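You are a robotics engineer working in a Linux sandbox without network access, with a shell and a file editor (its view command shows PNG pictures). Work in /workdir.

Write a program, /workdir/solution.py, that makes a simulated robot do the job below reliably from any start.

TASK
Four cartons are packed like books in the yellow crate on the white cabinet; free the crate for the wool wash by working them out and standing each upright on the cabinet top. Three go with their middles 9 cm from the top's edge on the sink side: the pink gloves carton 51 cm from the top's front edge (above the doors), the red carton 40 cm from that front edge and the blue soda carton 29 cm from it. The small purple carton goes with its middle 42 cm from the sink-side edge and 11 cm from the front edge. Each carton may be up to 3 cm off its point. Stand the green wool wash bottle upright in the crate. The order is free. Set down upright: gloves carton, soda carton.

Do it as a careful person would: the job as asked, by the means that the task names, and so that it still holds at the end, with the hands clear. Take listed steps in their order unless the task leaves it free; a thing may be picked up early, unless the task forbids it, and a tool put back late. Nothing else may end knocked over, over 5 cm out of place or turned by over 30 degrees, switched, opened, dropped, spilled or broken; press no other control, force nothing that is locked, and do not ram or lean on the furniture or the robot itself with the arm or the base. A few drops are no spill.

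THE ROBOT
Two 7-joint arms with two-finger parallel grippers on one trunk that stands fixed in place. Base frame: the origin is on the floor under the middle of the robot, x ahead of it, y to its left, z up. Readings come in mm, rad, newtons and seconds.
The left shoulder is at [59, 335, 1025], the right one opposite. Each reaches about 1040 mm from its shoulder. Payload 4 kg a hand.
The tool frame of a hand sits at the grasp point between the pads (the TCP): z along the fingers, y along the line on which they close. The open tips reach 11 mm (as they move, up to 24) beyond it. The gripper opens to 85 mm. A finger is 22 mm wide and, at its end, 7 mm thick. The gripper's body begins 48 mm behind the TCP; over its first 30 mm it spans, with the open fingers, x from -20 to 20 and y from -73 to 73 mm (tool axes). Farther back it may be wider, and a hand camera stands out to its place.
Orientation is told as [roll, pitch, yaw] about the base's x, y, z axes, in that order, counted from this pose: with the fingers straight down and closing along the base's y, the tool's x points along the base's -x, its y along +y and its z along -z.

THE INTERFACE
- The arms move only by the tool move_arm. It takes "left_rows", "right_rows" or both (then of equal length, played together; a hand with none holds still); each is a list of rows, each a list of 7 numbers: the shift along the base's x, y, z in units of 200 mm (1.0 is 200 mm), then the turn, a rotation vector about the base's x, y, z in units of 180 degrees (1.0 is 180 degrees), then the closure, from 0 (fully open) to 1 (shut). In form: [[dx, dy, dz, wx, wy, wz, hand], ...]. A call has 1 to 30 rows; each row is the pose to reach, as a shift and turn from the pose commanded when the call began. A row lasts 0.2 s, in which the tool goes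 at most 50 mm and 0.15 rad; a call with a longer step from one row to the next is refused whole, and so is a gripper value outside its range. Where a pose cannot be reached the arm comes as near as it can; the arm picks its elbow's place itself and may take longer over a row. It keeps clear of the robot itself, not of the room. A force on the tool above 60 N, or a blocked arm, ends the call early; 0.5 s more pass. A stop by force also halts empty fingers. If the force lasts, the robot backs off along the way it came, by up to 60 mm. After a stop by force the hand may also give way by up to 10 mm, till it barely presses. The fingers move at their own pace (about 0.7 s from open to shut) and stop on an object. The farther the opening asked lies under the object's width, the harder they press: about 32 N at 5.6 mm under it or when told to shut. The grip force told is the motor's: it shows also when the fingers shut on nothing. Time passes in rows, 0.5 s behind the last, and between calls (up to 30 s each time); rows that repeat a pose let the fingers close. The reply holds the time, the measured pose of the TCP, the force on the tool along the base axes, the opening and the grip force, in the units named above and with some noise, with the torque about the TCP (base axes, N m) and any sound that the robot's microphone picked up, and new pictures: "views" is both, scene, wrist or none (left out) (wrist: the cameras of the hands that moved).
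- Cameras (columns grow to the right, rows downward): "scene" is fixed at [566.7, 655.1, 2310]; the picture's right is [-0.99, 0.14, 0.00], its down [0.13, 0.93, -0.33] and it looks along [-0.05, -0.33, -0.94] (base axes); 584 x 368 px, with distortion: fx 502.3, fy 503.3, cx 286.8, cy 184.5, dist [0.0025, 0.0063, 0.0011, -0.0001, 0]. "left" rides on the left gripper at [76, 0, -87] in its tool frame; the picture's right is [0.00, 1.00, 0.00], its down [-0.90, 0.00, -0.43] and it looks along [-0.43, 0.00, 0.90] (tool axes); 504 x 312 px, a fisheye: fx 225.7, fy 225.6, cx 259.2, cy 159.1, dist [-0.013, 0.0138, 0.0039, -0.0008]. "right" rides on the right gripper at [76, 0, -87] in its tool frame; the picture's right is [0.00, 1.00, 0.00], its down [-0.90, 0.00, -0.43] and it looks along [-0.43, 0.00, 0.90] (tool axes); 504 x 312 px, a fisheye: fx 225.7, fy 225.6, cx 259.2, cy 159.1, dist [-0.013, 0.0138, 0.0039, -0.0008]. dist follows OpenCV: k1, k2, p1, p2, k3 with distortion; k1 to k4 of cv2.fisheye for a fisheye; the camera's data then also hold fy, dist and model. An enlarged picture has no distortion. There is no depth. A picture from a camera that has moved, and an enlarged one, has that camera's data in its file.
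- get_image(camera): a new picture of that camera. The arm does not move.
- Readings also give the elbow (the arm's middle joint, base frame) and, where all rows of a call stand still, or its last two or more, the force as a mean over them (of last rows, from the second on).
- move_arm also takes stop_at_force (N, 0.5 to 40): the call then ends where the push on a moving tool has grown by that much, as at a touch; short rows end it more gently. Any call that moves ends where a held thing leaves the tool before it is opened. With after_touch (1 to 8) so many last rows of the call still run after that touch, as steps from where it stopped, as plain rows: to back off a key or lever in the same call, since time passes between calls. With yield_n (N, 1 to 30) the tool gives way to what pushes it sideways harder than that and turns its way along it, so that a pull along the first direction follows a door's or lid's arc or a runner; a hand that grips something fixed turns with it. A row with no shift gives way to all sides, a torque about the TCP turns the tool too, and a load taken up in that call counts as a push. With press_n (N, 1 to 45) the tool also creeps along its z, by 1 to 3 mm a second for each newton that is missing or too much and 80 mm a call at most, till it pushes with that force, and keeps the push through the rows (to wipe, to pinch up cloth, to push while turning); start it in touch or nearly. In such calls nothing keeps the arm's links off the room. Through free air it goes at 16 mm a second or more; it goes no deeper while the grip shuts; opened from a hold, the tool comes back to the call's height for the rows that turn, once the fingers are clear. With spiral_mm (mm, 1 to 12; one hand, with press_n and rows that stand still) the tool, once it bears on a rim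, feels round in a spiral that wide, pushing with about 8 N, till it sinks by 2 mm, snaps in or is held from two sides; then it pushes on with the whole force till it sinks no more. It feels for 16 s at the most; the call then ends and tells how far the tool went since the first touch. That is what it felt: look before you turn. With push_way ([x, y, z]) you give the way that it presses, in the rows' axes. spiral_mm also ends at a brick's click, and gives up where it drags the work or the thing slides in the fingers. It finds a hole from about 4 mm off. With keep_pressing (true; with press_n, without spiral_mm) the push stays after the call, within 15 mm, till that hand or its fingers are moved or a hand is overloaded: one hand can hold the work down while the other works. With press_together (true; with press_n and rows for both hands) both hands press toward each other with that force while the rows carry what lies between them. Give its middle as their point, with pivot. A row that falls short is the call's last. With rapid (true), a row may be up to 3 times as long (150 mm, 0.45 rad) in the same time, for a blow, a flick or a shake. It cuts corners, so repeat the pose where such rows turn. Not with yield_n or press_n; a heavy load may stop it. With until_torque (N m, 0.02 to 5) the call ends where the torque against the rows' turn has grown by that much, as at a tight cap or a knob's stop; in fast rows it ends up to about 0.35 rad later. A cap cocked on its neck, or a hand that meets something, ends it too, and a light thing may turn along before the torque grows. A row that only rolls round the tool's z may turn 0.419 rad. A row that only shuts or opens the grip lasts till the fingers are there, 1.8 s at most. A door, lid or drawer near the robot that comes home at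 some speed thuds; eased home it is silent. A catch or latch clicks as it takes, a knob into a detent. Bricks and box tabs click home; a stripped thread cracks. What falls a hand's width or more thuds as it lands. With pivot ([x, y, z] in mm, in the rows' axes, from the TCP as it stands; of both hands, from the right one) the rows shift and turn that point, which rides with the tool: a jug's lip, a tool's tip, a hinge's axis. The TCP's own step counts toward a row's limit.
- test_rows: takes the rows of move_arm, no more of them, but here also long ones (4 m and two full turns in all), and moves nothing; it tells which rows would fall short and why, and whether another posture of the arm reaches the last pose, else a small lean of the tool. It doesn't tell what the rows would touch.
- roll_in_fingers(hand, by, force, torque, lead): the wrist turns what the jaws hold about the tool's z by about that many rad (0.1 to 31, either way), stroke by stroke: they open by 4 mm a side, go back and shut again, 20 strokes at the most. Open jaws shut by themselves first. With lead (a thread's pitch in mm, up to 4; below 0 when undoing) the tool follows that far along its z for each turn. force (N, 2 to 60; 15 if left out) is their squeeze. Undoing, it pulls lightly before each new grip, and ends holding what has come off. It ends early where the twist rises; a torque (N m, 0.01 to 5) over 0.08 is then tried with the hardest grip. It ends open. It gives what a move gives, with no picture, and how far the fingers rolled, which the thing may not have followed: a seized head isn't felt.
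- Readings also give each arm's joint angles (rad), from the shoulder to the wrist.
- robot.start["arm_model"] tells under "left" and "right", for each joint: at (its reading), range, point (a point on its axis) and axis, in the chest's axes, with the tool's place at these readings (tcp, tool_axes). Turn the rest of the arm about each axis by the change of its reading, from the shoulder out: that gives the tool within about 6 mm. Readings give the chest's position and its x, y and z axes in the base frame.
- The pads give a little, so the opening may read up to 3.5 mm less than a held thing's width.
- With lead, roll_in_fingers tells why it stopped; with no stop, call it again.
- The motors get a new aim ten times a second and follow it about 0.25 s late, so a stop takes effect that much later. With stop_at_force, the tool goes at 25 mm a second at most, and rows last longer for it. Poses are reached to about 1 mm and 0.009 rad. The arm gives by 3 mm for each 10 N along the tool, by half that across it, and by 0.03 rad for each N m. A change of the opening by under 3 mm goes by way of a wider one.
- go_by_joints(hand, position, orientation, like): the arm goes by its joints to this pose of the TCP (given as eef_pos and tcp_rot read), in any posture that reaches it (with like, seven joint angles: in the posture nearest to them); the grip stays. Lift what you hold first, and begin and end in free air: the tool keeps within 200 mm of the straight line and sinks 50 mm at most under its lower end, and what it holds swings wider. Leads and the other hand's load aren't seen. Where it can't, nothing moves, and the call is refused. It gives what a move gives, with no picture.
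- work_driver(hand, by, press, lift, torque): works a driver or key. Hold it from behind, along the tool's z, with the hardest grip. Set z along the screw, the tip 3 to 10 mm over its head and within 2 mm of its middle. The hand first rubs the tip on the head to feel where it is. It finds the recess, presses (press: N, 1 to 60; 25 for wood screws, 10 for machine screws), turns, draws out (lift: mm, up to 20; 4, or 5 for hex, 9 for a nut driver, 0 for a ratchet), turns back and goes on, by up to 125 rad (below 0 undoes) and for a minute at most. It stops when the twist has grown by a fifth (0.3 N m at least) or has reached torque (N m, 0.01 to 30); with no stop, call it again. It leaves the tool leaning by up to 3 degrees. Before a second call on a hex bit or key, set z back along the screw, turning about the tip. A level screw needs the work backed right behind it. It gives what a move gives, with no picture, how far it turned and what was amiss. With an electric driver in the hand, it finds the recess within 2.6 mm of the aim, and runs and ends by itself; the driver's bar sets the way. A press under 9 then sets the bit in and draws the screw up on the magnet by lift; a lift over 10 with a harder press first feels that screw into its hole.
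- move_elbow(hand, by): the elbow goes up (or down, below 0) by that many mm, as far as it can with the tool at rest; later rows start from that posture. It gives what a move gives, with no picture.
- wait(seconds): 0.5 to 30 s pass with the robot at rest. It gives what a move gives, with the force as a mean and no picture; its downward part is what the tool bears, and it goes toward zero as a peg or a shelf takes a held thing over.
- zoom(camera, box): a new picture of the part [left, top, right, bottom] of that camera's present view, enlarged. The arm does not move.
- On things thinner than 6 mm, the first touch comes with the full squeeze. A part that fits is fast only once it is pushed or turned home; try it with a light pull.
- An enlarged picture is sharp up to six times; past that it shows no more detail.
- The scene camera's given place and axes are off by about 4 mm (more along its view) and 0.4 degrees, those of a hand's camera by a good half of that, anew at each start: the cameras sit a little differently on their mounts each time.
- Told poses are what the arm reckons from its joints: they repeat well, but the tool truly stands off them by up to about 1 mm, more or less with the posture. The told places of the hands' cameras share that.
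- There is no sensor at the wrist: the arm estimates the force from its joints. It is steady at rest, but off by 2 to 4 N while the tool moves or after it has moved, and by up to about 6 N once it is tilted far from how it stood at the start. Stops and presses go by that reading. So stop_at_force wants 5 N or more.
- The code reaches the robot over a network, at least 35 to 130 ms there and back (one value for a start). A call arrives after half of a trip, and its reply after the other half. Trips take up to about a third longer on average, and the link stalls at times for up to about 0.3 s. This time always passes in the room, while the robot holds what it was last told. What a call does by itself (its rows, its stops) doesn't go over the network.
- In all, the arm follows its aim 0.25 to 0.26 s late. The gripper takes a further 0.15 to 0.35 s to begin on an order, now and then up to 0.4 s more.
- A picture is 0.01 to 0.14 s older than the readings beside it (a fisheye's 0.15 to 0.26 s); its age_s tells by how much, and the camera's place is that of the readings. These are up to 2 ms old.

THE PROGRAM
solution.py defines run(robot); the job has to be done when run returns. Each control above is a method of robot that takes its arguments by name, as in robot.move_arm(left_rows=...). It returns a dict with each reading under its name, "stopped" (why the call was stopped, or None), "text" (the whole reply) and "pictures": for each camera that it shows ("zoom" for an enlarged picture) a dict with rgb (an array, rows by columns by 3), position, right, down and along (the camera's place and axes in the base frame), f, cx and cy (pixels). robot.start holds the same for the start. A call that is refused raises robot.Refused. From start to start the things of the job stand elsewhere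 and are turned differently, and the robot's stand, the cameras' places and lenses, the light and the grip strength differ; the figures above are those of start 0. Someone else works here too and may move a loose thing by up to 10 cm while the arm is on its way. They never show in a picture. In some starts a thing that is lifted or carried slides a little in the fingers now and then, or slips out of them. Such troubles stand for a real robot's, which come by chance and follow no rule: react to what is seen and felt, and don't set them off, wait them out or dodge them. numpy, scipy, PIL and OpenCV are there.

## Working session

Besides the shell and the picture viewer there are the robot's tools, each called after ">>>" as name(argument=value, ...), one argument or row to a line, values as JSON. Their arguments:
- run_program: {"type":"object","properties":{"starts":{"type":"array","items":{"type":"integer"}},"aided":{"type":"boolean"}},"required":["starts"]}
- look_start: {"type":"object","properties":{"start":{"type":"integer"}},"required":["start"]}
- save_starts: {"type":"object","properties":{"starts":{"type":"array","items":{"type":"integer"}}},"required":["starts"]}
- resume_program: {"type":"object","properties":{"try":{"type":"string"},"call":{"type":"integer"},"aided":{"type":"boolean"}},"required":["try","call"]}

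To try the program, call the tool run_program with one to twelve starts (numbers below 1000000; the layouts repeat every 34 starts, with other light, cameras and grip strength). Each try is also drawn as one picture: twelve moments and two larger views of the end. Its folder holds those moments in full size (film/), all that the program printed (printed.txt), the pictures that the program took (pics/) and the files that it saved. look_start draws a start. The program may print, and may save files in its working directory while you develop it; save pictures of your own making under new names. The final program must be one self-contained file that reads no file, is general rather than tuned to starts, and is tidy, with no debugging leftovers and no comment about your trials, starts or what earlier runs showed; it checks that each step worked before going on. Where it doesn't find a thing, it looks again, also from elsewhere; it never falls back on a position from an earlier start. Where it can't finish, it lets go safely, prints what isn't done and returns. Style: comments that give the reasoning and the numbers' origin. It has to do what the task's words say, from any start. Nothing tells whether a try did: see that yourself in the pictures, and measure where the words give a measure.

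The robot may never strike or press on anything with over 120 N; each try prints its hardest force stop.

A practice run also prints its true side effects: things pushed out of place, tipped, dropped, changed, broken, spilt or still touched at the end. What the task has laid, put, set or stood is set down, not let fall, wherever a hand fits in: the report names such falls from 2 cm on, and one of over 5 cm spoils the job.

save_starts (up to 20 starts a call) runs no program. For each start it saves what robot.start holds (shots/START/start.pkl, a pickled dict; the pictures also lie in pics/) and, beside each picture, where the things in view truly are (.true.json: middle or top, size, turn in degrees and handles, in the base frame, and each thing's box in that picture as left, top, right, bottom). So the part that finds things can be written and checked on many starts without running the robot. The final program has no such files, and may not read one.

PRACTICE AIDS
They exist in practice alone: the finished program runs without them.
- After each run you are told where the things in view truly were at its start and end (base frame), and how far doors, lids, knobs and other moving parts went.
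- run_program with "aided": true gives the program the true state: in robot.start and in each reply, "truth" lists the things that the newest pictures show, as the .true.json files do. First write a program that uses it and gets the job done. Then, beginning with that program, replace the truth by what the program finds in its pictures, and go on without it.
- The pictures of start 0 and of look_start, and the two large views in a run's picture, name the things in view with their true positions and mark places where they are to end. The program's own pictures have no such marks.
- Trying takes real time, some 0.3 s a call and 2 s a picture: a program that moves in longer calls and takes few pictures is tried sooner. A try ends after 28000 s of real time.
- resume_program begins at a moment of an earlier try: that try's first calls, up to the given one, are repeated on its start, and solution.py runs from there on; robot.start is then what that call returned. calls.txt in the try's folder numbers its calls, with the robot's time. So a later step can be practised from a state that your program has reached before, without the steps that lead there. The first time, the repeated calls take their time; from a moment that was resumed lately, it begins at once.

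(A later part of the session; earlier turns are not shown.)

```bash
cd /workdir && cat src/c_plan.py src/d_world.py
```

```text
# ------------------------------------------------------------------ planning
# A pose of a hand is [x, y, z, heading, tilt]. The fingers close level and across the heading.
# At tilt 0 they point down, at 90 along the heading, with the camera on the upper side.

WRIST, FOREARM, UPPER_ARM = 309.0, 314.0, 421.0     # lengths in the robot's arm model
RISE = np.array([0.0, 0.0, 1.0, 0.0, 0.0])          # 1 mm up, as a change of pose
SWING = np.array([1.0, 1.0, 1.0, 2.5, 3.5])         # about how far the hand's parts move, per unit
ROOMY = 30.0      # more clearance than this brings nothing
SAG = 15.0        # kept free under a carried thing, as it may slide in the fingers


def tool_axes(poses):
    heading, tilt = np.moveaxis(np.radians(np.asarray(poses)[..., 3:]), -1, 0)
    ahead = np.stack([np.cos(heading), np.sin(heading), 0 * heading], axis=-1)
    sin, cos = np.sin(tilt)[..., None], np.cos(tilt)[..., None]
    return np.stack([cos * ahead + sin * UP, np.cross(ahead, UP), sin * ahead - cos * UP], axis=-1)


def tip_reach(gap):
    """How far the fingertips stand beyond the TCP; they swing forward as they close."""
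    return float(np.interp(gap, [0, 40, 60, 85], [24, 22.3, 20, 11]))


def hand_balls(gap):
    """Balls that cover the hand, as rows of x, y, z (tool axes) and radius."""
    tip, pad = tip_reach(gap), gap / 2
    finger = [(x, pad + 3.5, tip - 4, 4) for x in (-7, 7)]
    finger += [(x, pad + 6.5, tip - z, 6.5) for x in (-4.5, 4.5) for z in (13, 22, 31)]
    finger += [(0, pad + 16, tip - 50, 14), (0, pad / 2 + 37, tip / 2 - 56, 14),
               (0, pad / 3 + 46, -75, 14), (0, 25, -70, 23), (55, 24, -153, 22)]
    body = [(0, 0, -70, 23), (-36, 0, -100, 26), (52, 0, -110, 18), (80, 0, -100, 24),
            (0, 0, -115, 38), (0, 0, -150, 42)] + [(0, 0, z, 48) for z in (-190, -230, -270, -WRIST)]
    return np.array(finger + [(x, -y, z, r) for x, y, z, r in finger] + body, float)


def probe_points(thing):
    """Points that stand for a thing in a clearance test: its foot closely, the rest sparsely."""
    _, half, radius = thing.slabs[0]
    foot = grid(*(np.linspace(-side, side, int(side / 6) + 1) for side in half[:2]), 0.0)
    core = np.clip(foot, radius - half, half - radius) * [1, 1, 0]
    beyond = np.linalg.norm(foot - core, axis=1, keepdims=True)
    foot = core + (foot - core) * np.minimum(1, radius / (beyond + 1e-9))
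    return np.vstack([foot, thing.skin(45)[0]]) @ thing.turn.T + thing.place


class Balls:
    """An obstacle made of balls: the other arm."""

    def __init__(self, middles, radii):
        self.middles, self.radii = middles, radii

    def distance(self, points, within):
        least = within
        for middle, radius in zip(self.middles, self.radii):
            least = np.minimum(least, np.linalg.norm(points - middle, axis=-1) - radius)
        return least


class Reach:
    """The shape of one arm, with a given opening and load, among given obstacles."""

    def __init__(self, shoulder, gap, obstacles=(), load=None, ground=None):
        self.shoulder, self.obstacles = shoulder, obstacles
        self.load = np.zeros((0, 3)) if load is None else load     # points in tool axes
        self.ground = ground                                       # what a load should stay over
        self.hand = np.vstack([hand_balls(gap), np.pad(self.load, ((0, 0), (0, 1)))])

    def shape(self, poses):
        """Middles and radii of the balls, and how many mm of reach are to spare."""
        axes = tool_axes(poses)
        wrist = poses[:, :3] - WRIST * axes[:, :, 2]
        span = np.linalg.norm(wrist - self.shoulder, axis=1, keepdims=True)
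        along = (wrist - self.shoulder) / span
        upward = UP - along * along[:, 2:]
        upward /= np.linalg.norm(upward, axis=1, keepdims=True) + 1e-9
        run = (span ** 2 + UPPER_ARM ** 2 - FOREARM ** 2) / (2 * span)
        bend = np.sqrt(np.maximum(UPPER_ARM ** 2 - run ** 2, 0))
        forearm = self.shoulder + run * along + bend * upward - wrist
        # The elbow is taken to be up. The arm may swing it aside, so the balls grow toward it.
        parts = np.linspace(0.2, 1, 5)
        middles = np.hstack([poses[:, None, :3] + self.hand[:, :3] @ axes.transpose(0, 2, 1),
                             wrist[:, None] + parts[:, None] * forearm[:, None]])
        radii = np.hstack([np.tile(self.hand[:, 3], (len(poses), 1)), 48 + 0.3 * bend * parts])
        # Limits: the stretched and the folded elbow, and the wrist's bend of 2 rad.
        wrist_bend = np.arccos(np.clip(-(forearm * axes[:, :, 2]).sum(axis=1) / FOREARM, -1, 1))
        spare = np.min([728 - span[:, 0], span[:, 0] - 270, (1.98 - wrist_bend) * 150], axis=0)
        return middles, radii, spare

    def room(self, poses):
        """For each pose the least clearance, far below 0 if out of reach, and the reach to spare."""
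        middles, radii, spare = self.shape(poses)
        least = np.minimum(ROOMY, ROOMY + 20 * spare)
        for obstacle in self.obstacles:
            least = np.minimum(least, (obstacle.distance(middles, radii + ROOMY) - radii).min(axis=1))
        return least, spare

    def price(self, poses, need):
        """The cost of a mm of travel at each pose: more where it is tight or a fall would be bad."""
        clear, spare = self.room(poses)
        price = 1 + ((ROOMY - clear) / 7) ** 2 + 3 * ramp(spare, 25, 0)
        if self.ground is not None:
            load = poses[:, :3] + tool_axes(poses) @ self.load.mean(axis=0)
            price += np.maximum(load[:, 2] - TOP - 100, 0) / 100
            load[:, 2] = TOP - 100
            price += 3 * ramp(self.ground.distance(load), -50, 0)
        return np.where(clear < need(poses), np.inf, price)

    def path_costs(self, paths, need):
        """Costs of paths with equally many corners, sampled every 10 mm or closer."""
        total = np.zeros(len(paths))
        for starts, ends in zip(paths.transpose(1, 0, 2), paths.transpose(1, 0, 2)[1:]):
            lengths = np.linalg.norm((ends - starts) * SWING, axis=1)
            poses = np.linspace(starts, ends, int(lengths.max() / 10) + 2)
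            prices = self.price(poses.reshape(-1, 5), need).reshape(len(poses), -1)
            total += prices.mean(axis=0) * (lengths + 1)
        return total

    def route(self, start, goal):
        """Corners of a cheap, clear path between two poses, or None.

        A roadmap of random poses is searched; its edges are tested only as paths ask for them.
        """
        ends = np.array([start, goal])
        at_ends = self.room(ends)[0]

        def need(poses):
            """12 mm of clearance; less close to an end that has less itself."""
            away = np.linalg.norm((poses[:, None] - ends) * SWING, axis=-1)
            return np.minimum(12, (at_ends - 2 + 0.1 * away).min(axis=1))

        if at_ends[1] < 2 or at_ends[0] < -15:
            return None
        if self.path_costs(ends[None], need)[0] < 1.3 * (np.linalg.norm((goal - start) * SWING) + 1):
            return ends
        # A load keeps its tilt; an empty hand may lean.
        spread = np.array([130, 150, 0, 30, 0 if len(self.load) else 15])
        random = np.random.default_rng(0)
        nodes = np.vstack([
            ends, *(np.linspace(start, goal, 6) + rise * RISE for rise in (0, 40, 80, 130, 190)),
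            np.repeat(ends, 60, axis=0) + random.normal(0, 0.25, (120, 5)) * (spread + 80 * RISE),
            np.linspace(start, goal, 400) + random.normal(0, 0.4, (400, 5)) * spread
            + random.uniform(-1, 1, (400, 1)) * np.maximum(abs(goal - start) * RISE, 60 * RISE),
            random.uniform(ends.min(axis=0) - spread, ends.max(axis=0) + spread + 200 * RISE, (500, 5))])
        prices = self.price(nodes, need)
        nodes, prices = nodes[np.isfinite(prices)], prices[np.isfinite(prices)]
        lengths = np.linalg.norm((nodes[:, None] - nodes) * SWING, axis=-1) + 1
        near = lengths <= np.sort(lengths, axis=1)[:, min(18, len(nodes) - 1), None]
        costs = np.where(near | near.T, lengths * (prices[:, None] + prices) / 2, 0)
        tested = np.zeros_like(near)
        while True:
            before = dijkstra(costs, indices=0, return_predecessors=True)[1]
            if before[1] < 0:
                return None
            path = [1]
            while path[0]:
                path.insert(0, before[path[0]])
            edges = np.array([edge for edge in zip(path, path[1:]) if not tested[edge]])
            if not len(edges):
                return self.smooth(nodes[path], need, spread, random)
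            a, b = edges.T
            costs[a, b] = costs[b, a] = np.nan_to_num(self.path_costs(nodes[edges], need), posinf=0)
            tested[a, b] = tested[b, a] = True

    def smooth(self, path, need, spread, random):
        """Drops corners that aren't needed and moves the others to where the path is cheaper."""
        for size in (0.25, 0.15, 0.08):
            index = 1
            while index < len(path) - 1:
                trials = np.tile(path[index - 1:index + 2], (14, 1, 1))
                trials[1, 1] = trials[0, ::2].mean(axis=0)
                trials[2:, 1] += random.normal(0, size, (12, 5)) * (spread + 100 * RISE)
                costs = self.path_costs(trials, need)
                if costs[1] < 1.03 * costs.min():
                    path = np.delete(path, index, axis=0)
                else:
                    path[index] = trials[np.argmin(costs), 1]
                    index += 1
        return path


# ------------------------------------------------------------ grasps and plans

COLLAR = 48.0            # width of the collar under the wool wash's cap, where it is held
COLLAR_DEPTH = 53.0      # from the cap's top to just under that collar

Aim = namedtuple("Aim", "spots costs askew")     # where a thing may go, and at which heading
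Plan = namedtuple("Plan", "cost side grasp depth release")


def grip_width(thing):
    return thing.size[1] if thing.carton else COLLAR


def open_width(thing):
    """The opening on the way in: room for the cameras' error, yet slim among the neighbours."""
    return grip_width(thing) + (20 if thing.carton else 30)


def full_depth(thing, tilt):
    """How far under a thing's top the pads go: a carton must stay clear of the fingers' links."""
    if not thing.carton:
        return COLLAR_DEPTH
    return min(40.0, 49 * np.cos(np.radians(tilt)) - 9 * np.sin(np.radians(tilt)))


def grasp_pose(thing, heading, tilt, depth):
    """The pose with the pads over the thing's middle and their lowest corner `depth` under its top."""
    if thing.carton:
        heading += wrap(thing.yaw - heading, 180)
    tip, sin, cos = tip_reach(grip_width(thing)), np.sin(np.radians(tilt)), np.cos(np.radians(tilt))
    # The part of a pad that bears lies round a point 14 mm from the tip; a pad is 22 mm wide.
    x, y, z = thing.top - (tip - 14) * sin * about_z(heading)[:, 0]
    return np.array([x, y, z - depth + tip * cos + 11 * sin, heading, tilt])


def backed(poses, distance):
    """The poses drawn back along the fingers."""
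    moved = np.array(poses)
    moved[..., :3] -= distance * tool_axes(poses)[..., 2]
    return moved


def stand_off(thing, poses):
    """Where the open fingers are just clear: above a carton, in front of the bottle's cap."""
    return poses + 55 * RISE if thing.carton else backed(poses, 65)


def in_tool(pose, points):
    return (points - pose[:3]) @ tool_axes(pose)


def carried(thing, grasp, pose):
    """Where a thing taken at one pose of the hand is at another."""
    turn = tool_axes(pose) @ tool_axes(grasp).T
    return thing.at(pose[:3] + turn @ (thing.place - grasp[:3]), turn @ thing.turn)


def tightness(clear, spare):
    """A cost for a pose at which the hand works; infinite where it would touch or can't reach."""
    cost = 400 / (np.maximum(clear, 0) + 4) + 8 * ramp(spare, 35, 0)
    return np.where((clear > 2) & (spare > 0), cost, np.inf)


class World:
    """Where everything is thought to be, and what the arms could do there."""

    def __init__(self, shoulders):
        self.shoulders = shoulders
        self.things = catalogue()
        self.top = Thing("top", [block(0, TOP_SIZE[0], 0, TOP_SIZE[1], -200, 0)])
        # The robot's own camera mast, and the beam that carries its arms.
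        self.fixed = [Thing("robot", [disc(80, 0, 1900), block(-100, 130, -470, 470, 0, 900)])
                      .at(np.zeros(3), np.eye(3))]

    def set_top(self, corner, turn):
        self.top = self.top.at(corner, turn)
        self.fixed = self.fixed[:1] + [fixture.at(corner, turn) for fixture in fixtures()]

    def on_top(self, from_front, from_sink):
        return self.top.place + self.top.turn @ [from_front, from_sink, 0.0]

    def others(self, key):
        return [thing for name, thing in self.things.items() if name != key and thing.place is not None]

    def obstacles(self, key=None, shut_crate=False):
        """All but one thing. To a load in transit the crate is a solid block."""
        found = self.fixed + self.others(key)
        if shut_crate:
            found = [Thing(thing.name, thing.outline).at(thing.place, thing.turn) for thing in found]
        return found

    def in_crate(self, points):
        crate = self.things["crate"]
        return np.all(np.abs((points - crate.place) @ crate.turn)[..., :2] < crate.high[:2], axis=-1)

    def floor_at(self, points):
        return TOP + FLOOR * self.in_crate(points)

    def miss(self, key):
        """How far a carton's middle is from its point."""
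        return np.linalg.norm((self.things[key].middle - self.on_top(*GOALS[key]))[:2])

    def bearing(self, side, point):
        x, y = (point - self.shoulders[side])[:2]
        return np.degrees(np.arctan2(y, x))

    def goal(self, key):
        """The spots at which the task wants a thing."""
        if key == "bottle":
            crate, offsets = self.things["crate"], grid((-20, 0, 20), (-30, 0, 30), 0)
            return Aim(crate.place + offsets @ crate.turn.T, np.linalg.norm(offsets, axis=1) / 10, None)
        # Up to half of the tolerance may be spent on room; the rest is for the measuring error.
        offsets = np.array([[0, 0, 0]] + [size * about_z(angle)[:, 0] for size, step in ((7, 90), (14, 45))
                                          for angle in np.arange(0.0, 360, step)])
        # The points in the row are closer together than the cartons are long, so the two nearer
        # ones stand askew like parked cars, which also leaves room for the fingers between them.
        return Aim(self.on_top(*GOALS[key]) + offsets, np.linalg.norm(offsets, axis=1) ** 2 / 25,
                   65 if key in ("red", "blue") else None)

    def out_of_the_way(self):
        """Spots for the wool wash that are close to it, but well back from the cartons' row."""
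        offsets = grid(range(380, 561, 20), range(240, 321, 20), 0)
        spots = self.top.place + offsets @ self.top.turn.T
        return Aim(spots, np.linalg.norm(spots - self.things["bottle"].place, axis=1) / 25
                   + 8 * ramp(offsets[:, 1], 280, 230), None)

    def anywhere_near(self, key):
        """Spots all over the top, the nearer to the thing the better."""
        spots = self.top.place + grid(range(80, 541, 65), range(80, 721, 65), 0) @ self.top.turn.T
        return Aim(spots, np.linalg.norm(spots - self.things[key].place, axis=1) / 10, None)

    def finger_room(self, key, side, gap, poses):
        """The open hand's clearance from all but the thing. Closing tips reach further, so both count."""
        return np.min([Reach(self.shoulders[side], width, self.obstacles(key)).room(poses)[0]
                       for width in (gap, grip_width(self.things[key]))], axis=0)

    def grasps(self, key):
        """Ways to take an upright thing: cost, side, pose and depth of each."""
        thing, found = self.things[key], []
        packed = thing.carton and self.in_crate(thing.place)
        for side, shoulder in self.shoulders.items():
            bearing = self.bearing(side, thing.place)
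            if thing.carton:
                ways = itertools.product([bearing], range(0, 60, 5))
            else:
                ways = itertools.product(bearing + np.arange(-40, 41, 5), range(40, 91, 5))
            poses = np.array([grasp_pose(thing, *way, full_depth(thing, way[1])) for way in ways])
            arm = Reach(shoulder, open_width(thing), self.obstacles(key))
            # In the crate the neighbours only limit the depth, but the arm must be able to lift high.
            clear, spare = np.minimum(arm.room(stand_off(thing, poses)), arm.room(poses + packed * 200 * RISE))
            costs = (tightness(clear, spare) + 0.06 * np.abs(poses[:, 3] - bearing)
                     + 0.15 * np.abs(poses[:, 4] - (10 if thing.carton else 60)))
            for index in np.argsort(costs)[:min(12, np.isfinite(costs).sum())]:
                depth = full_depth(thing, poses[index, 4])
                rises = np.arange(0, depth - 11 if packed else 1)
                free = self.finger_room(key, side, open_width(thing), poses[index] + np.outer(rises, RISE)) > 3.5
                if free.any():
                    rise = rises[free][0]
                    found.append((costs[index] - 0.5 * min(depth - rise, 32), side,
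                                  poses[index] + rise * RISE, depth - rise))
        return found

    def release(self, key, side, hold, aim):
        """The cost and pose of the best way to stand a thing, held at the given pose, on an aim."""
        thing = self.things[key]
        bearing = self.bearing(side, aim.spots[np.argmin(aim.costs)])
        headings = bearing - np.sign(self.shoulders[side][1]) * np.arange(-40, 81, 10)
        points = probe_points(thing)
        foot = np.append(thing.place[:2], points[:, 2].min())
        poses = np.array([[*(np.append(spot[:2], self.floor_at(spot))
                             + about_z(heading - hold[3]) @ (hold[:3] - foot)), heading, hold[4]]
                          for spot in aim.spots for heading in headings])
        # The load's foot is raised, so that what it is to stand on doesn't count as in the way.
        points[:, 2] = np.maximum(points[:, 2], foot[2] + ROOMY + FLOOR)
        shape = self.shoulders[side], open_width(thing) - 6, self.obstacles(key)
        loaded = Reach(*shape, in_tool(hold, points))
        costs = tightness(*np.min([loaded.room(poses), loaded.room(poses + 45 * RISE),
                                   Reach(*shape).room(stand_off(thing, poses))], axis=0))
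        costs += np.repeat(aim.costs, len(headings))
        if aim.askew:
            costs += 0.3 * np.abs(np.abs(poses[:, 3]) - aim.askew)
        else:
            costs += 0.06 * np.abs(poses[:, 3] - bearing)
        return costs.min(), poses[np.argmin(costs)]

    def plans(self, key, aim):
        """Ways to take a thing and stand it on an aim, the cheapest first."""
        found = []
        for cost, side, grasp, depth in self.grasps(key):
            more, release = self.release(key, side, grasp, aim)
            if np.isfinite(more):
                found.append(Plan(cost + more, side, grasp, depth, release))
        return sorted(found, key=lambda plan: plan.cost)

    def bottle_in_the_way(self, keys):
        """Whether the wool wash costs one of these cartons the room it needs at its point."""
        trial = copy.copy(self)
        trial.things = dict(self.things)
        for key in keys:
            plans = trial.plans(key, trial.goal(key))
            if not plans:
                return self.things["bottle"].distance(self.on_top(*GOALS[key])[None] + 50 * UP)[0] < 120
            _, side, grasp, _, release = plans[0]
            thing = trial.things[key] = carried(trial.things[key], grasp, release)
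            arm = Reach(self.shoulders[side], open_width(thing), [self.things["bottle"]],
                        in_tool(release, probe_points(thing)))
            if arm.room(np.array([release, stand_off(thing, release)]))[0].min() < 15:
                return True
        return False

    def loosening(self, key, side, hold, depth):
        """For a carton held by its very top: the sideways shift that makes most room for slim-set
        fingers to go `depth` deeper, or None if no shift is enough."""
        thing = self.things[key]
        shifts = np.outer(sorted(range(-14, 15), key=abs), np.append(tool_axes(hold)[:, 1], [0, 0]))
        points = probe_points(thing)
        points[:, 2] = np.maximum(points[:, 2], thing.place[2] + 20)
        play = np.min([other.distance(points + shifts[:, None, :3]).min(axis=1)
                       for other in self.others(key)], axis=0)
        room = np.minimum(self.finger_room(key, side, grip_width(thing) + 5, hold + shifts - depth * RISE), 3)
        room[play < min(1, play[0])] = -np.inf
        # A neighbour that is only brushed by a finger leans a little and comes back.
        return shifts[np.argmax(room)] if room.max() > -3 else None

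    def look_pose(self, key, side, pose):
        """A pose behind the stand-off, as far back as there is room, with the thing well in view."""
        thing = self.things[key]
        start = stand_off(thing, pose)
        paths = np.array([np.linspace(start, backed(start, back) + rise * RISE, 8)
                          for back, rise in ((80, 20), (80, 0), (40, 20), (40, 0), (0, 20), (0, 0))])
        arm = Reach(self.shoulders[side], open_width(thing), self.obstacles(key))
        clear = arm.room(paths.reshape(-1, 5))[0].reshape(len(paths), -1).min(axis=1)
        return paths[np.argmax(clear >= min(12, clear[-1] - 1)), -1]

    def free_route(self, side, gap, start, goal, other_arm):
        return Reach(self.shoulders[side], gap, self.obstacles() + [other_arm]).route(start, goal)

    def carry_route(self, key, side, hold, release, other_arm):
        """A path for a held thing that starts straight up and ends straight above the release."""
        thing = self.things[key]
        points = probe_points(thing)
        points[:, 2] -= SAG * ((points - thing.place) @ thing.turn[:, 2] < 1)
        shape = self.shoulders[side], grip_width(thing)
        obstacles, load = self.obstacles(key, shut_crate=True), in_tool(hold, points)
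        ends = []
        for pose in (hold, release):
            # In the crate the way is straight up or down, past the rim and the other cartons.
            beside = [other for other in obstacles if self.in_crate(pose[:3]) and self.in_crate(other.place)]
            poses = pose + np.arange(0, 260, 3)[:, None] * RISE
            ends.append(poses[np.argmax(Reach(*shape, beside + [self.top], load).room(poses)[0] > 14)])
        return Reach(*shape, obstacles + [other_arm], load, self.top).route(*ends)
```

```bash
cd /workdir && cat src/e_arm.py src/f_job.py
```

```text
# ------------------------------------------------------------------ the arms

ZERO_AXES = np.diag([-1.0, 1.0, -1.0])     # the tool's axes where tcp_rot reads zero
FULL_GAP = 85.0
# Strides in mm a row. The turn per row is a fifth of that in degrees: 7 at most, of 8.6 allowed.
TRAVEL, CARRY, CAREFUL, FEELING = 35.0, 24.0, 12.0, 4.0


class Arm:
    """One arm: its readings, and its moves along poses."""

    def __init__(self, robot, readings, side):
        self.robot, self.readings, self.side = robot, readings, side
        self.asked = FULL_GAP      # the opening that every row repeats

    def read(self, name):
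        return np.array(self.readings[f"{self.side}_{name}"], float)

    @property
    def axes(self):
        return Rotation.from_euler("xyz", self.read("tcp_rot")).as_matrix() @ ZERO_AXES

    @property
    def pose(self):
        axes = self.axes
        angles = np.arctan2([axes[0, 1], axes[2, 0]], [-axes[1, 1], -axes[2, 2]])
        return np.append(self.read("eef_pos"), np.degrees(angles))

    def body(self):
        """The hand and the forearm as an obstacle."""
        hand = hand_balls(FULL_GAP)
        middles = self.read("eef_pos") + hand[:, :3] @ self.axes.T
        return Balls(np.vstack([middles, np.linspace(middles[-1], self.read("elbow"), 6)]),
                     np.append(hand[:, 3], [55] * 6))

    def rows(self, shifts, turns):
        """The argument for move_arm, from shifts in mm and rotation vectors in rad."""
        closure = np.full(len(shifts), 1 - self.asked / FULL_GAP)
        return {f"{self.side}_rows": np.column_stack([shifts / 200, turns / np.pi, closure]).tolist()}

    def rows_to(self, poses):
        return self.rows(poses[:, :3] - self.read("eef_pos"),
                         Rotation.from_matrix(tool_axes(poses) @ self.axes.T).as_rotvec())

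    def play(self, rows, **options):
        """One call of move_arm. Returns why it was stopped, or None."""
        self.readings.update(self.robot.move_arm(**rows, **options))
        return self.readings["stopped"]

    def can_follow(self, corners):
        """Whether the arm's joints allow the whole path, starting from where it is."""
        return "would fall short" not in self.robot.test_rows(**self.rows_to(np.array(corners[:30])))["text"]

    def follow(self, corners, stride, **options):
        """Goes through the poses, with half strides round each. Returns why it was stopped, or None."""
        poses = [self.pose]
        for corner in corners:
            change = corner - poses[-1]
            count = np.ceil(max(np.linalg.norm(change[:3]), 5 * np.linalg.norm(change[3:])) / stride)
            if count and np.abs(change).max() > 1:
                poses.extend(poses[-1] + np.minimum((np.arange(count + 1) + 0.5) / count, 1)[:, None] * change)
        for first in range(1, len(poses), 30):
            part = np.array(poses[first:first + 30])
            stopped = self.play(self.rows_to(part), **options)
            if stopped:
                return stopped
            if np.linalg.norm((self.pose - part[-1]) * SWING) > 15:
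                raise Stuck(f"the {self.side} arm did not get to where it was sent")
        return None

    def go(self, corners, stride=TRAVEL):
        """A move through free air, on which no stop is expected."""
        stopped = self.follow(corners, stride)
        if stopped:
            raise Stuck(stopped)

    def set_gap(self, gap):
        self.asked = gap
        self.play(self.rows(np.zeros((1, 3)), np.zeros((1, 3))))

    def holds(self, thing):
        """Empty fingers go on to the opening asked, and there the motor's force falls away."""
        return self.read("finger_gap") > grip_width(thing) - 3.5 and self.read("gripper_force") > 2.5

    def unfold(self, pose, posture):
        """From the start, fingers down: up, the camera round to the robot's side, then to a known posture."""
        still, shares = np.zeros((12, 3)), np.linspace(0, 1, 13)[1:, None]
        # 1220 mm is above all that stands near the front edge.
        rise = max(1220 - self.read("eef_pos")[2], 0)
        # The half turn goes the way that brings the last joint back toward its middle.
        axis = self.robot.start["arm_model"][self.side]["axis"][6]
        roll = -np.pi * np.sign(axis[2] * self.read("joint angles")[6])
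        stopped = (self.play(self.rows(shares[1::2] * rise * UP, still[1::2]))
                   or self.play(self.rows(still, shares * roll * UP)))
        if stopped:
            raise Stuck(stopped)
        self.take_posture(pose, posture)

    def take_posture(self, pose, posture):
        orientation = Rotation.from_matrix(tool_axes(pose) @ ZERO_AXES).as_euler("xyz")
        self.readings.update(self.robot.go_by_joints(
            hand=self.side, position=pose[:3].tolist(), orientation=orientation.tolist(), like=posture))
        if np.linalg.norm((self.pose - pose) * SWING) > 15:
            raise Stuck(f"the {self.side} arm did not get to its ready pose")


# ------------------------------------------------------------------- the job

# The tallest carton can be pinched above its neighbours; each one taken then frees the next.
ORDER = ("pink", "blue", "red", "purple", "bottle")

# Poses above everything on the cabinet, from which the hands' cameras survey it.
VIEWPOINTS = [{"left": np.array(left, float), "right": np.array(right, float)} for left, right in (
    ([400, 330, 1260, -20, 35], [400, -240, 1260, 15, 35]),
    ([430, 330, 1340, -25, 68], [430, -240, 1300, 25, 68]),
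    ([400, 520, 1340, -35, 60], [420, -40, 1330, 5, 60]),
    ([420, 120, 1330, -5, 60], [400, -440, 1310, 35, 60]))]
# Joint angles for the first viewpoint, with the elbow up and each joint far from its ends.
POSTURES = {"left": [0, -0.3, 0, 1.6, -0.3, 1.3, 0.5], "right": [0.4, -0.3, 0, 1.6, 0, 1.3, -0.1]}

# The opening asked lies this far under a thing's width. 4.6 mm gives about 15 N, which the three
# light cartons bear uncrushed; the soda and the bottle weigh 1 kg each and get the full grip.
SQUEEZE = {"pink": 4.6, "red": 4.6, "purple": 4.6, "blue": 8.0, "bottle": 8.0}


def convincing(evidence, thing):
    """Whether enough of a fitted thing shows its colour, and little of it plain background."""
    shown, denied = evidence.support(thing)
    return shown > 0.2 and denied < 0.35


class Job:
    def __init__(self, robot):
        self.robot, self.readings = robot, dict(robot.start)
        self.arms = {side: Arm(robot, self.readings, side) for side in ("left", "right")}
        chest = np.array(self.readings["chest position"], float)
        self.world = World({side: chest + robot.start["arm_model"][side]["point"][1] for side in self.arms})
        self.things = self.world.things
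        self.held = None       # the arm and the name of what it holds

    # ---- looking

    def look(self, *cameras):
        return [View(self.robot.get_image(camera=camera)["pictures"][camera]) for camera in cameras]

    def search(self, key, views, spots):
        """Looks for a thing standing on any of the spots. Returns whether it was found."""
        thing, others = self.things[key], self.world.others(key)
        evidence = Evidence(thing, views, others)
        turns = about_z(np.arange(0.0, 360 if thing.carton else 180, 30))
        fit = evidence.search(spots + thing.high[2] / 2 * UP, turns, others)[1]
        if convincing(evidence, fit):
            self.things[key] = fit
        return convincing(evidence, fit)

    def spots_round(self, point, reach, step):
        """Places to stand on, in the crate or beside it, near a point."""
        spots = point + grid(*[np.arange(-reach, reach + 1, step)] * 2, 0)
        spots[:, 2] = self.world.floor_at(spots)
        return spots

    def find_room(self, views):
        """Finds the big things, then the top round the crate, then the wool wash on the top."""
        within_reach = grid(np.arange(300, 1000, 30), np.arange(-450, 800, 30), TOP)
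        if not all(self.search(key, views, within_reach) for key in ("ammonia", "jug", "crate")):
            return False
        corner, turn, edges_shown = find_top(views, self.things["crate"])
        self.world.set_top(corner, turn)
        whole_top = corner + grid(np.arange(30, 600, 22), np.arange(30, 800, 22), 0) @ turn.T
        return edges_shown > 0.7 and self.search("bottle", views, whole_top)

    def find_cartons(self, views):
        """The cartons hide each other from afar, so a hand looks into the crate from above."""
        crate = self.things["crate"]
        arm = self.arms["right" if crate.place[1] < 100 else "left"]
        for offset in ([-50, 0, 290], [-70, -60, 300], [-70, 60, 300]):
            self.park(self.other(arm))
            self.travel(arm, np.append(crate.place + offset, [0, 35]))
            views = views + self.look(arm.side)
            inside = crate.place + FLOOR * UP + grid(np.arange(-60, 61, 15), np.arange(-110, 111, 10), 0) @ crate.turn.T
            if all(self.search(key, views, inside) for key in ORDER[:4]):
                return
        raise Stuck("the cartons were not all found in the crate")

    def survey(self):
        for arm in self.arms.values():
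            arm.unfold(VIEWPOINTS[0][arm.side], POSTURES[arm.side])
        views = self.look("left", "right")
        for poses in VIEWPOINTS[1:]:
            for arm in sorted(self.arms.values(), key=lambda arm: -abs(poses[arm.side][1])):
                arm.go([poses[arm.side]])
            views += self.look("left", "right", "scene")
            if self.find_room(views):
                return self.find_cartons(views)
        raise Stuck("the cabinet top and the things on it were not all found")

    def locate(self, key, views):
        """Measures a thing from close by; if it isn't there, searches as far as it may have been moved."""
        for attempt in range(2):
            thing = self.things[key]
            evidence = Evidence(thing, views, self.world.others(key), unhidden=thing.carton)
            fit = evidence.refine(thing, on_a_level(6, 6), 4, 22)[1]
            if convincing(evidence, fit):
                self.things[key] = fit
                return
            if attempt or not self.search(key, views, self.spots_round(thing.place, 150, 15)):
                raise Stuck(f"the {thing.name} is not seen standing near its last place")

    def notice_moves(self, views, busy=None):
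        """Follows the free-standing things that are clearly no longer where they were."""
        for key, thing in list(self.things.items()):
            if key == busy or key != "crate" and self.world.in_crate(thing.place):
                continue
            evidence = Evidence(thing, views, self.world.others(key))
            denied = evidence.support(thing)[1]
            if denied > 0.3 and self.search(key, views, self.spots_round(thing.place, 120, 20)):
                fit = self.things[key]
                if evidence.support(fit)[1] > denied - 0.2 or np.linalg.norm(fit.place - thing.place) < 15:
                    self.things[key] = thing

    def seen_in_hand(self, arm, thing):
        """Fits a held thing in the hand's picture. It can slide between the pads and swing about them."""
        across = arm.axes[:, 1]
        along = np.cross(across, UP)
        freedoms = [[0, 0, 4, 0, 0, 0], [*4 * along, 0, 0, 0], [*1.5 * across, 0, 0, 0]]
        if thing.carton:
            freedoms.append([*-0.02 * thing.high[2] * along, *0.04 * across])
        return Evidence(thing, self.look(arm.side), unhidden=True).refine(thing, freedoms, 3, 26)[1]

    # ---- moving the empty hand

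    def other(self, arm):
        return next(other for other in self.arms.values() if other is not arm)

    def travel(self, arm, pose):
        route = self.world.free_route(arm.side, arm.asked, arm.pose, pose, self.other(arm).body())
        if route is None:
            raise Stuck(f"no clear way for the {arm.side} arm")
        arm.go(route[1:])

    def park(self, arm):
        """Puts an arm beside the work and in front of it, its camera toward the cabinet."""
        sink_edge = self.world.top.place[1]
        if arm.side == "left":
            pose = np.array([330, np.clip(sink_edge + 620, 330, 620), 1300, -25, 55])
        else:
            pose = np.array([330, np.clip(sink_edge - 200, -520, -280), 1300, 25, 55])
        if np.linalg.norm((arm.pose - pose) * SWING) > 20:
            self.travel(arm, pose)

    # ---- moving one thing

    def choose(self, key, aim):
        """The best plan whose paths are clear and within the joints' ranges, and the way to its look pose."""
        thing = self.things[key]
        for plan in self.world.plans(key, aim)[:10]:
            arm = self.arms[plan.side]
            self.park(self.other(arm))
            body = self.other(arm).body()
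            carry = self.world.carry_route(key, arm.side, plan.grasp, plan.release, body)
            if carry is None:
                continue
            way_in = self.world.free_route(arm.side, open_width(thing), arm.pose,
                                           self.world.look_pose(key, arm.side, plan.grasp), body)
            if way_in is not None and arm.can_follow([*way_in[1:], plan.grasp, *carry, plan.release]):
                return plan, way_in[1:]
        raise Stuck(f"no clear way to move the {thing.name}")

    def approach(self, key, aim):
        """Brings an open hand to the stand-off, looking on the way. Returns the arm and its grasp."""
        for _ in range(4):
            plan, way_in = self.choose(key, aim)
            arm, planned_for = self.arms[plan.side], dict(self.things)
            arm.asked = open_width(self.things[key])
            arm.go(way_in)
            views = self.look(arm.side)
            self.notice_moves(views + self.look(self.other(arm).side, "scene"), key)
            self.locate(key, views)
            if self.unchanged(planned_for):
                arm.go([stand_off(self.things[key], grasp_pose(self.things[key], *plan.grasp[3:], plan.depth))], CARRY)
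                self.locate(key, views + self.look(arm.side))
                if self.unchanged(planned_for):
                    return arm, plan
        raise Stuck(f"the {self.things[key].name} does not stay put")

    def unchanged(self, before):
        """Whether all things are so near their former poses that a plan for those still holds."""
        return all(np.linalg.norm(thing.place - before[key].place) < 10
                   and (not thing.carton or abs(wrap(thing.yaw - before[key].yaw, 180)) < 10)
                   for key, thing in self.things.items())

    def grip(self, arm, key, grasp):
        """Goes in with the open fingers, feeling for anything in the way, and closes them."""
        thing = self.things[key]
        for force in (8, 12):      # the force reading drifts by some newtons, so one stop may be false
            if not arm.follow([grasp], FEELING + 1, stop_at_force=force):
                break
        if np.linalg.norm(arm.pose[:3] - grasp[:3]) > 6:
            raise Stuck(f"the fingers met something on the way to the {thing.name}")
        arm.set_gap(grip_width(thing) - SQUEEZE[key])
        if not arm.holds(thing) or arm.read("finger_gap") > grip_width(thing) + 5:
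            raise Stuck(f"the fingers did not close on the {thing.name} as expected")
        # The pads have centred the thing between them, and squared a carton.
        across = arm.axes[:, 1]
        turn = about_z(thing.yaw + wrap(arm.pose[3] - thing.yaw, 180)) if thing.carton else thing.turn
        self.things[key] = thing.at(thing.place + across * (across @ (arm.pose[:3] - thing.top)), turn)
        self.held = arm, key

    def deepen(self, arm, key, depth):
        """Trades a grip on a carton's very top for a deep one, easing it from its neighbour first."""
        more = full_depth(self.things[key], arm.pose[4]) - depth
        shift = self.world.loosening(key, arm.side, arm.pose, more)
        if shift is None:
            return
        if shift.any():
            hold = arm.pose
            self.carry(arm, key, [hold + 6 * RISE, hold + shift + 6 * RISE], CAREFUL / 2)
            self.set_down(arm, key)
        arm.set_gap(grip_width(self.things[key]) + 5)
        self.held = None
        self.grip(arm, key, grasp_pose(self.things[key], *arm.pose[3:], depth + more))

    def carry(self, arm, key, corners, stride, **options):
        """Moves the held thing and its model. Returns whether a touch ended the move."""
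        hold = arm.pose
        try:
            stopped = arm.follow(corners, stride, **options) or ""
        finally:
            self.things[key] = carried(self.things[key], hold, arm.pose)
        if "left the tool" in stopped or not arm.holds(self.things[key]):
            self.held = None
            raise Stuck(f"the {self.things[key].name} slipped out of the fingers")
        if stopped and not options:
            raise Stuck(stopped)
        return bool(stopped)

    def height(self, key):
        """How far a held thing's lowest point is above what lies under it."""
        thing = self.things[key]
        return probe_points(thing)[:, 2].min() - self.world.floor_at(thing.place)

    def set_down(self, arm, key):
        """Lowers the held thing until it is felt to stand."""
        if self.height(key) > 30:
            self.carry(arm, key, [arm.pose - (self.height(key) - 25) * RISE], CARRY)
        for force in (6, 9):       # a stop in mid-air may be the drift of the force reading
            touched = self.carry(arm, key, [arm.pose - (self.height(key) + 10) * RISE], FEELING, stop_at_force=force)
            if not touched or self.height(key) < 5:
                break
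        # Up to 20 mm early is put down to a slide that the camera has missed.
        if self.height(key) > 20:
            raise Stuck(f"something is under the {self.things[key].name}")

    def watch_grip(self, arm, key):
        """Takes a picture of the grip as it is. Returns a function that measures how far the thing
        has moved in the fingers since, and moves its model with it."""
        hold, thing = arm.pose, self.things[key]
        first = self.seen_in_hand(arm, thing)

        def slide():
            # Only the change of the fit is used, so that its own error cancels.
            expected = carried(first, hold, arm.pose)
            seen, model = self.seen_in_hand(arm, expected), carried(thing, hold, arm.pose)
            turn = seen.turn @ expected.turn.T
            self.things[key] = model.at(seen.place + turn @ (model.place - expected.place), turn @ model.turn)
            return np.linalg.norm(seen.top - expected.top)
        return slide

    def route_to(self, arm, key, aim):
        """The path for a held thing to above the aim's best spot."""
        cost, release = self.world.release(key, arm.side, arm.pose, aim)
        route = self.world.carry_route(key, arm.side, arm.pose, release, self.other(arm).body())
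        if not np.isfinite(cost) or route is None:
            raise Stuck(f"no clear way for the {self.things[key].name}")
        return route

    def let_go(self, arm, key):
        """Stands the thing down if it is still in the air, draws the hand back, and looks where it is."""
        if self.held and self.height(key) > 50:
            self.carry(arm, key, self.route_to(arm, key, self.world.anywhere_near(key)), CARRY)
        if self.held and self.height(key) > 5:
            self.set_down(arm, key)
        self.held = None
        thing, pose = self.things[key], arm.pose
        # Between the cartons in the crate there is only room for a slim opening.
        packed = thing.carton and self.world.in_crate(thing.place)
        arm.set_gap(grip_width(thing) + 5 if packed else open_width(thing) - 6)
        self.things[key] = thing.at(np.append(thing.place[:2], self.world.floor_at(thing.place)), about_z(thing.yaw))
        arm.go([stand_off(thing, pose)], CAREFUL)
        views = self.look(arm.side)
        arm.go([self.world.look_pose(key, arm.side, pose)], CARRY)
        self.locate(key, views + self.look(arm.side))

    def move(self, key, aim):
        """Takes a thing and stands it on the aim. Whatever happens, it ends with the hand empty."""
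        arm, plan = self.approach(key, aim)
        try:
            self.grip(arm, key, grasp_pose(self.things[key], *plan.grasp[3:], plan.depth))
            # A thing may slide some 15 mm in the fingers on its way; a grip should outlast that.
            if plan.depth < 26:
                self.deepen(arm, key, plan.depth)
            slide = self.watch_grip(arm, key)
            route = self.route_to(arm, key, aim)
            # The grip is tried with a short lift, from which the thing can still be put back.
            self.carry(arm, key, [arm.pose + min(route[0, 2] - arm.pose[2], 40) * RISE], CAREFUL)
            if slide() > 9 or self.things[key].lean > 6:
                raise Stuck(f"the {self.things[key].name} has slid in the fingers")
            self.carry(arm, key, route, CARRY)
            slide()
            self.set_down(arm, key)
        finally:
            self.let_go(arm, key)

    # ---- the whole

    def undone(self):
        """The things that are not known to be in place. 8 mm are kept back for the measuring error."""
        def done(key):
            thing = self.things[key]
            if thing.place is None or thing.lean > 10:
                return False
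            return self.world.miss(key) < GOAL_TOLERANCE - 8 if thing.carton else self.world.in_crate(thing.place)
        return [key for key in ORDER if not done(key)]

    def stand_back(self):
        """Takes both hands clear and looks over the cabinet once more."""
        for arm in self.arms.values():
            self.park(arm)
        self.notice_moves(self.look("left", "right", "scene"))

    def work(self):
        self.survey()
        tries = Counter()

        def open_steps():
            return [key for key in self.undone() if tries[key] < 6]

        while open_steps():
            key, row = open_steps()[0], [key for key in open_steps() if key in ORDER[:3]]
            aim = self.world.goal(key)
            if tries["bottle"] < 3 and self.world.bottle_in_the_way(row):
                key, aim = "bottle", self.world.out_of_the_way()
            tries[key] += 1
            try:
                self.move(key, aim)
            except Stuck as trouble:
                print(f"Trouble: {trouble}.")
            if not open_steps():
                self.stand_back()


def run(robot):
    job = Job(robot)
    try:
        job.work()
    except (Stuck, robot.Refused) as trouble:
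        print(f"Stopped: {trouble}.")
    left = [job.things[key].name for key in job.undone()]
    print(f"Not done: {', '.join(left)}." if left else "Done: the cartons stand at their points, the wool wash in the crate.")
```

```bash
cd /workdir && cat dev.py t_plan.py t_dbg.py lib.py data.py lay.py; python3 lay.py
```

```text
# ================= development wrapper (not part of the final program) =================
import pickle as _pk, time as _tm, traceback as _tb, builtins as _bi
_N={'pink':'gloves box','red':'colour catcher box','blue':'washing soda box','purple':'moth sachet box','bottle':'wool wash bottle','crate':'can crate','ammonia':'ammonia bottle','jug':'bleach jug'}
_K={v:k for k,v in _N.items()}; _f=open('log.txt','w'); _L=[]; _T={}; _S={'clock':0,'tag':[]}
np.set_printoptions(precision=1,suppress=True,linewidth=250)
def _log(*a): _f.write('%5.1f '%_S['clock']+' '.join(str(x) for x in a)+'\n'); _f.flush()
def print(*a): _bi.print(*a); _log('PRINT',*a)
def _truth(r):
    for t in r.get('truth') or []:
        if t['name'] in _K and 'centre' in t: _T[_K[t['name']]]=dict(t,clock=r.get('clock',_S['clock']))
class _Proxy:
    def __init__(s,r): s._r=r; s.start=r.start; s.Refused=r.Refused; _truth(r.start); s.n=0
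    def __getattr__(s,name):
        def call(**kw):
            r=getattr(s._r,name)(**kw); s.n+=1; _S['clock']=r.get('clock',_S['clock']); _truth(r); tag='/'.join(_S['tag'])
            _L.append((tag,dict(r)))
            if name=='test_rows':
                if 'fall short' in r['text']: _log('#%d'%s.n,tag,'TEST',r['text'][:200])
            elif name not in('get_image',):
                h=kw.get('hand') or ('left' if 'left_rows' in kw else 'right'); R=Rotation.from_euler('xyz',r[h+'_tcp_rot']).as_matrix()@ZERO_AXES
                _log('#%d'%s.n,tag,h[0],len(kw.get(h+'_rows',[])),np.round(r[h+'_eef_pos']).astype(int),'%d/%d'%tuple(np.degrees(np.arctan2([R[0,1],R[2,0]],[-R[1,1],-R[2,2]])).round()),'F',np.round(r[h+'_wrist_force']).astype(int),'g',r[h+'_finger_gap'],r[h+'_gripper_force'],'q',np.round(r[h+'_joint angles'],1),(r['stopped'] or '')[16:70],r.get('heard',''))
            return r
        return call
def _err(job,k):
    th=job.things[k]; t=_T.get(k)
    if th.place is None: return k+' none'
    if t is None: return '%s at %s y%d'%(k,th.place.round(),th.yaw)
    yaw=t['yaw']+(90 if k=='crate' else 0); p=np.array(t['centre'],float)
    if k=='bottle' and t['tilt']<20: p+=5*about_z(yaw)[:,0]+[0,0,17.5]
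    e=th.middle-p
    return '%s err %s y%d lean %d/%d%s'%(k,e if k in GOALS or k=='bottle' else e[:2],wrap(th.yaw-yaw,180) if k!='ammonia' else 0,th.lean,t['tilt'],' OLD' if _S['clock']-t['clock']>4 else '')
def _wrap(name,after=None):
    fn=getattr(Job,name)
    def w(self,*a,**k):
        key=next((x for x in a if isinstance(x,str)),None); _S['tag'].append(name if name!='move' else key); t0=_tm.process_time()
        try:
            r=fn(self,*a,**k)
            if after: r=after(self,key,r,a) or r
            return r
        except Stuck as e: _log('   STUCK in',name,e); raise
        finally: _S['tag'].pop()
    setattr(Job,name,w)
def _slide(job,key,fn,a):
    def s():
        _S['tag'].append('slide'); r=fn(); _S['tag'].pop(); _log('   slide %.1f'%r,_err(job,key)); return r
    return s
_conv=convincing
def convincing(e,t): _S['sup']='sup %.2f den %.2f'%e.support(t); return _conv(e,t)
for _n in('move','approach','park','grip','deepen','set_down','let_go','find_cartons','stand_back','notice_moves'): _wrap(_n)
_wrap('search',lambda j,k,r,a:_log('   search','/'.join(_S['tag']),r,_err(j,k),_S['sup']))
_wrap('locate',lambda j,k,r,a:_log('   locate',_err(j,k),_S['sup'],'miss %d'%j.world.miss(k) if k in GOALS else ''))
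_wrap('find_room',lambda j,k,r,a:_log('   top',j.world.top.place,'%.2f'%j.world.top.yaw))
_wrap('choose',lambda j,k,r,a:_log('   plan',r[0].side,'%.0f'%r[0].cost,r[0].grasp,'d%d'%r[0].depth,r[0].release))
_wrap('watch_grip',_slide)
_run=run
def run(robot):
    try: _run(_Proxy(robot))
    except Exception: _log(_tb.format_exc()); _bi.print(_tb.format_exc()[-600:])
    _pk.dump(_L,open('log.pkl','wb'))
import lib,sys,time; globals().update(lib.load('d'))
from data import *
from t_survey import true_pose
SH={'left':np.array([59,335,1025.]),'right':np.array([59,-335,1025.])}
far=Balls(np.array([[0,0,-1000.]]),[1])
def world(s):
    W=World(SH); W.set_top(np.append(corner(s),TOP),np.eye(3))
    for k,t in layout(s).items(): p,y=true_pose(k,t); W.things[k]=W.things[k].at(p,about_z(wrap(y,180)))
    return W
def do(W,k,aim,out):
    plans=W.plans(k,aim)
    for i,p in enumerate(plans[:4]):
        r=W.carry_route(k,p.side,p.grasp,p.release,far)
        if r is not None: break
    else: out.append(f'{k} FAIL({len(plans)})'); return
    th=W.things[k]; pts=probe_points(th); arm=Reach(SH[p.side],grip_width(th),W.obstacles(k,True),in_tool(p.grasp,pts))
    lk=Reach(SH[p.side],open_width(th),W.obstacles()).room(W.look_pose(k,p.side,p.grasp)[None])[0][0]
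    x=''
    if k=='blue': sh=W.loosening(k,p.side,p.grasp,full_depth(th,p.grasp[4])-p.depth); x=' s%s'%(None if sh is None else int(sh[1]))
    P=np.vstack([np.linspace(a,b,20) for a,b in zip(r,r[1:])]); mc=arm.room(P)[0].min(); W.things[k]=carried(th,p.grasp,p.release)
    out.append('%s%s %s t%d a%d>%d d%d c%d/%d m%d h%d%s'%(k[:3],'*'*i,p.side[0],p.grasp[4],p.grasp[3],p.release[3],p.depth,lk,mc,W.miss(k) if k in GOALS else 0,(r[:,2]-p.grasp[2]).max(),x))
if __name__=='__main__':
  for s in eval(sys.argv[1]):
    W=world(s); t0=time.time(); out=[]
    if W.bottle_in_the_way(['pink','blue','red']): do(W,'bottle',W.out_of_the_way(),out)
    for k in ['pink','blue','red','purple','bottle']: do(W,k,W.goal(k),out)
    print(s,'%ds'%(time.time()-t0),'|'.join(out),flush=True)
from t_plan import *
np.set_printoptions(precision=0,suppress=True,linewidth=200)
def why(arm,pose):
    m,r,sp=arm.shape(pose[None]); o=[]
    for ob in arm.obstacles:
        d=(ob.distance(m,r+ROOMY)-r)[0]
        if d.min()<15: i=d.argmin(); o.append('%s:%d(%s)'%(getattr(ob,'name','arm')[:8],d.min(),'h%d'%i if i<len(arm.hand)-len(arm.load) else 'load' if i<len(arm.hand) else 'arm'))
    return 'sp%d '%sp[0]+' '.join(o)
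if __name__=='__main__':
  for s in eval(sys.argv[1]):
    W=world(s); k='bottle'; th=W.things[k]; print(s,th.place-W.top.place)
    for side in SH:
      b=W.bearing(side,th.place); arm=Reach(SH[side],open_width(th),W.obstacles(k)); L=[]
      for h in np.arange(-60,61,10):
        for t in range(40,91,10):
            g=grasp_pose(th,b+h,t,53); c,sp=np.minimum(arm.room(g[None]),arm.room(stand_off(th,g[None])))[:,0]; L.append((c if sp>0 else -99,h,g))
      for c,h,g in sorted(L,key=lambda a:-a[0])[:3]: print(' ',side,h,g[3:],why(arm,g),'|',why(arm,stand_off(th,g)),'|',why(arm,look_pose(th,g)))
import glob
def load(last='z'):
    g={}
    exec(compile(''.join(open(f).read() for f in sorted(glob.glob('/workdir/src/*.py')) if f.split('/')[-1][0]<=last),'sol','exec'),g); return g
"""Offline data: every saved picture with the truth that goes with it."""
import pickle,glob,json,numpy as np
N={'pink':'gloves box','red':'colour catcher box','blue':'washing soda box','purple':'moth sachet box','bottle':'wool wash bottle','crate':'can crate','ammonia':'ammonia bottle','jug':'bleach jug'}
K={v:k for k,v in N.items()}
from summ import truth
def corner(s):
    s%=34
    if s==23: return np.array([320.,-300])
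    if s==31: return np.array([320.,-250])
    return np.array(truth(s)['white cabinet top']['top'][:2])-[300,400]
def layout(s): return {K[n]:t for n,t in truth(s%34).items() if n in K}
def shots():
    for s in range(40):
        st=pickle.load(open(f'shots/{s}/start.pkl','rb'))
        for c,p in st['pictures'].items(): yield dict(start=s,tag='start',cam=c,pic=p,T=layout(s),rep=st,seen=set(layout(s)))
def run(d):
    s=int(d.split('start')[1]); T=layout(s); last={}
    for i,(tag,r) in enumerate(pickle.load(open(d+'/log.pkl','rb'))):
        seen=set(); last={**last,**r}
        for t in r.get('truth',[]) or []:
            if t['name'] in K and 'centre' in t: T={**T,K[t['name']]:t}; seen.add(K[t['name']])
        for c,p in (r.get('pictures') or {}).items(): yield dict(start=s,tag=tag,cam=c,pic=p,T=T,rep=last,seen=seen,i=i,dir=d)
def runs(pat):
    for d in sorted(glob.glob('runs/'+pat)):
        if glob.glob(d+'/log.pkl'): yield from run(d)
from data import *
for s in range(34):
    o=corner(s); L=layout(s)
    f=lambda k:'%s(%d,%d,%d)'%(k[:3],L[k]['centre'][0]-o[0],L[k]['centre'][1]-o[1],L[k]['yaw'])
    print(s,o.astype(int),*[f(k) for k in('crate','blue','bottle','ammonia')])
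0 [ 320 -250] cra(120,249,-90) blu(120,334,0) bot(543,186,-12) amm(312,384,-49)
1 [ 320 -250] cra(120,235,-90) blu(89,333,0) bot(491,217,144) amm(312,370,-49)
2 [ 320 -250] cra(120,249,-90) blu(120,334,0) bot(477,301,75) amm(312,384,-49)
3 [ 320 -250] cra(120,197,-90) blu(120,282,0) bot(503,192,123) amm(312,332,-49)
4 [ 320 -250] cra(120,207,-90) blu(156,305,0) bot(553,178,-8) amm(312,341,-49)
5 [ 370 -250] cra(120,241,-90) blu(120,326,0) bot(388,231,-107) amm(312,376,-49)
6 [ 320 -250] cra(90,170,-90) blu(130,265,0) bot(453,171,2) amm(281,305,-49)
7 [ 370 -200] cra(87,170,-90) blu(87,255,0) bot(576,309,-141) amm(279,305,-49)
8 [ 370 -300] cra(120,223,-90) blu(87,321,0) bot(461,221,122) amm(312,358,-49)
9 [ 320 -250] cra(120,225,-90) blu(120,310,0) bot(434,212,5) amm(312,360,-49)
10 [ 420 -200] cra(120,214,-90) blu(153,308,0) bot(529,293,4) amm(312,349,-49)
11 [ 370 -300] cra(120,227,-90) blu(142,323,0) bot(577,362,-88) amm(312,362,-49)
12 [ 320 -250] cra(94,170,-90) blu(69,264,0) bot(388,232,-35) amm(286,305,-49)
13 [ 320 -250] cra(120,228,-90) blu(125,321,0) bot(361,231,-175) amm(312,363,-49)
14 [ 320 -150] cra(102,170,-90) blu(102,255,0) bot(565,305,-180) amm(294,305,-49)
15 [ 370 -300] cra(98,170,-90) blu(123,263,0) bot(563,318,20) amm(290,305,-49)
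16 [ 370 -250] cra(82,170,-90) blu(82,255,0) bot(540,345,126) amm(274,305,-49)
17 [ 320 -300] cra(120,219,-90) blu(101,318,0) bot(497,267,30) amm(312,354,-49)
18 [ 370 -300] cra(120,238,-90) blu(120,323,0) bot(469,204,25) amm(312,373,-49)
19 [ 320 -200] cra(120,254,-90) blu(120,339,0) bot(538,290,180) amm(312,389,-49)
20 [ 370 -300] cra(120,197,-90) blu(144,290,0) bot(479,210,1) amm(312,332,-49)
21 [ 320 -300] cra(120,220,-90) blu(120,305,0) bot(576,287,69) amm(312,355,-49)
22 [ 370 -200] cra(88,170,-90) blu(109,265,0) bot(526,265,-88) amm(280,305,-49)
23 [ 320 -300] cra(76,170,-90) blu(55,269,0) bot(551,292,-110) amm(268,305,-49)
24 [ 320 -250] cra(120,208,-90) blu(120,293,0) bot(482,194,-58) amm(312,343,-49)
25 [ 320 -250] cra(120,229,-90) blu(120,314,0) bot(451,217,145) amm(312,364,-49)
26 [ 370 -250] cra(120,208,-90) blu(120,293,0) bot(496,265,-10) amm(312,343,-49)
27 [ 320 -250] cra(120,214,-90) blu(120,299,0) bot(534,184,24) amm(312,349,-49)
28 [ 320 -250] cra(120,256,-90) blu(120,341,0) bot(376,217,-6) amm(312,391,-49)
29 [ 320 -250] cra(120,207,-90) blu(120,292,0) bot(527,252,74) amm(312,342,-49)
30 [ 320 -250] cra(119,256,-90) blu(79,354,0) bot(512,188,157) amm(312,391,-49)
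31 [ 320 -250] cra(72,170,-90) blu(66,264,0) bot(539,234,-107) amm(264,305,-49)
32 [320  50] cra(120,194,-90) blu(120,279,0) bot(563,412,-73) amm(312,329,-49)
33 [ 320 -350] cra(120,209,-90) blu(120,294,0) bot(576,352,88) amm(312,344,-49)
```

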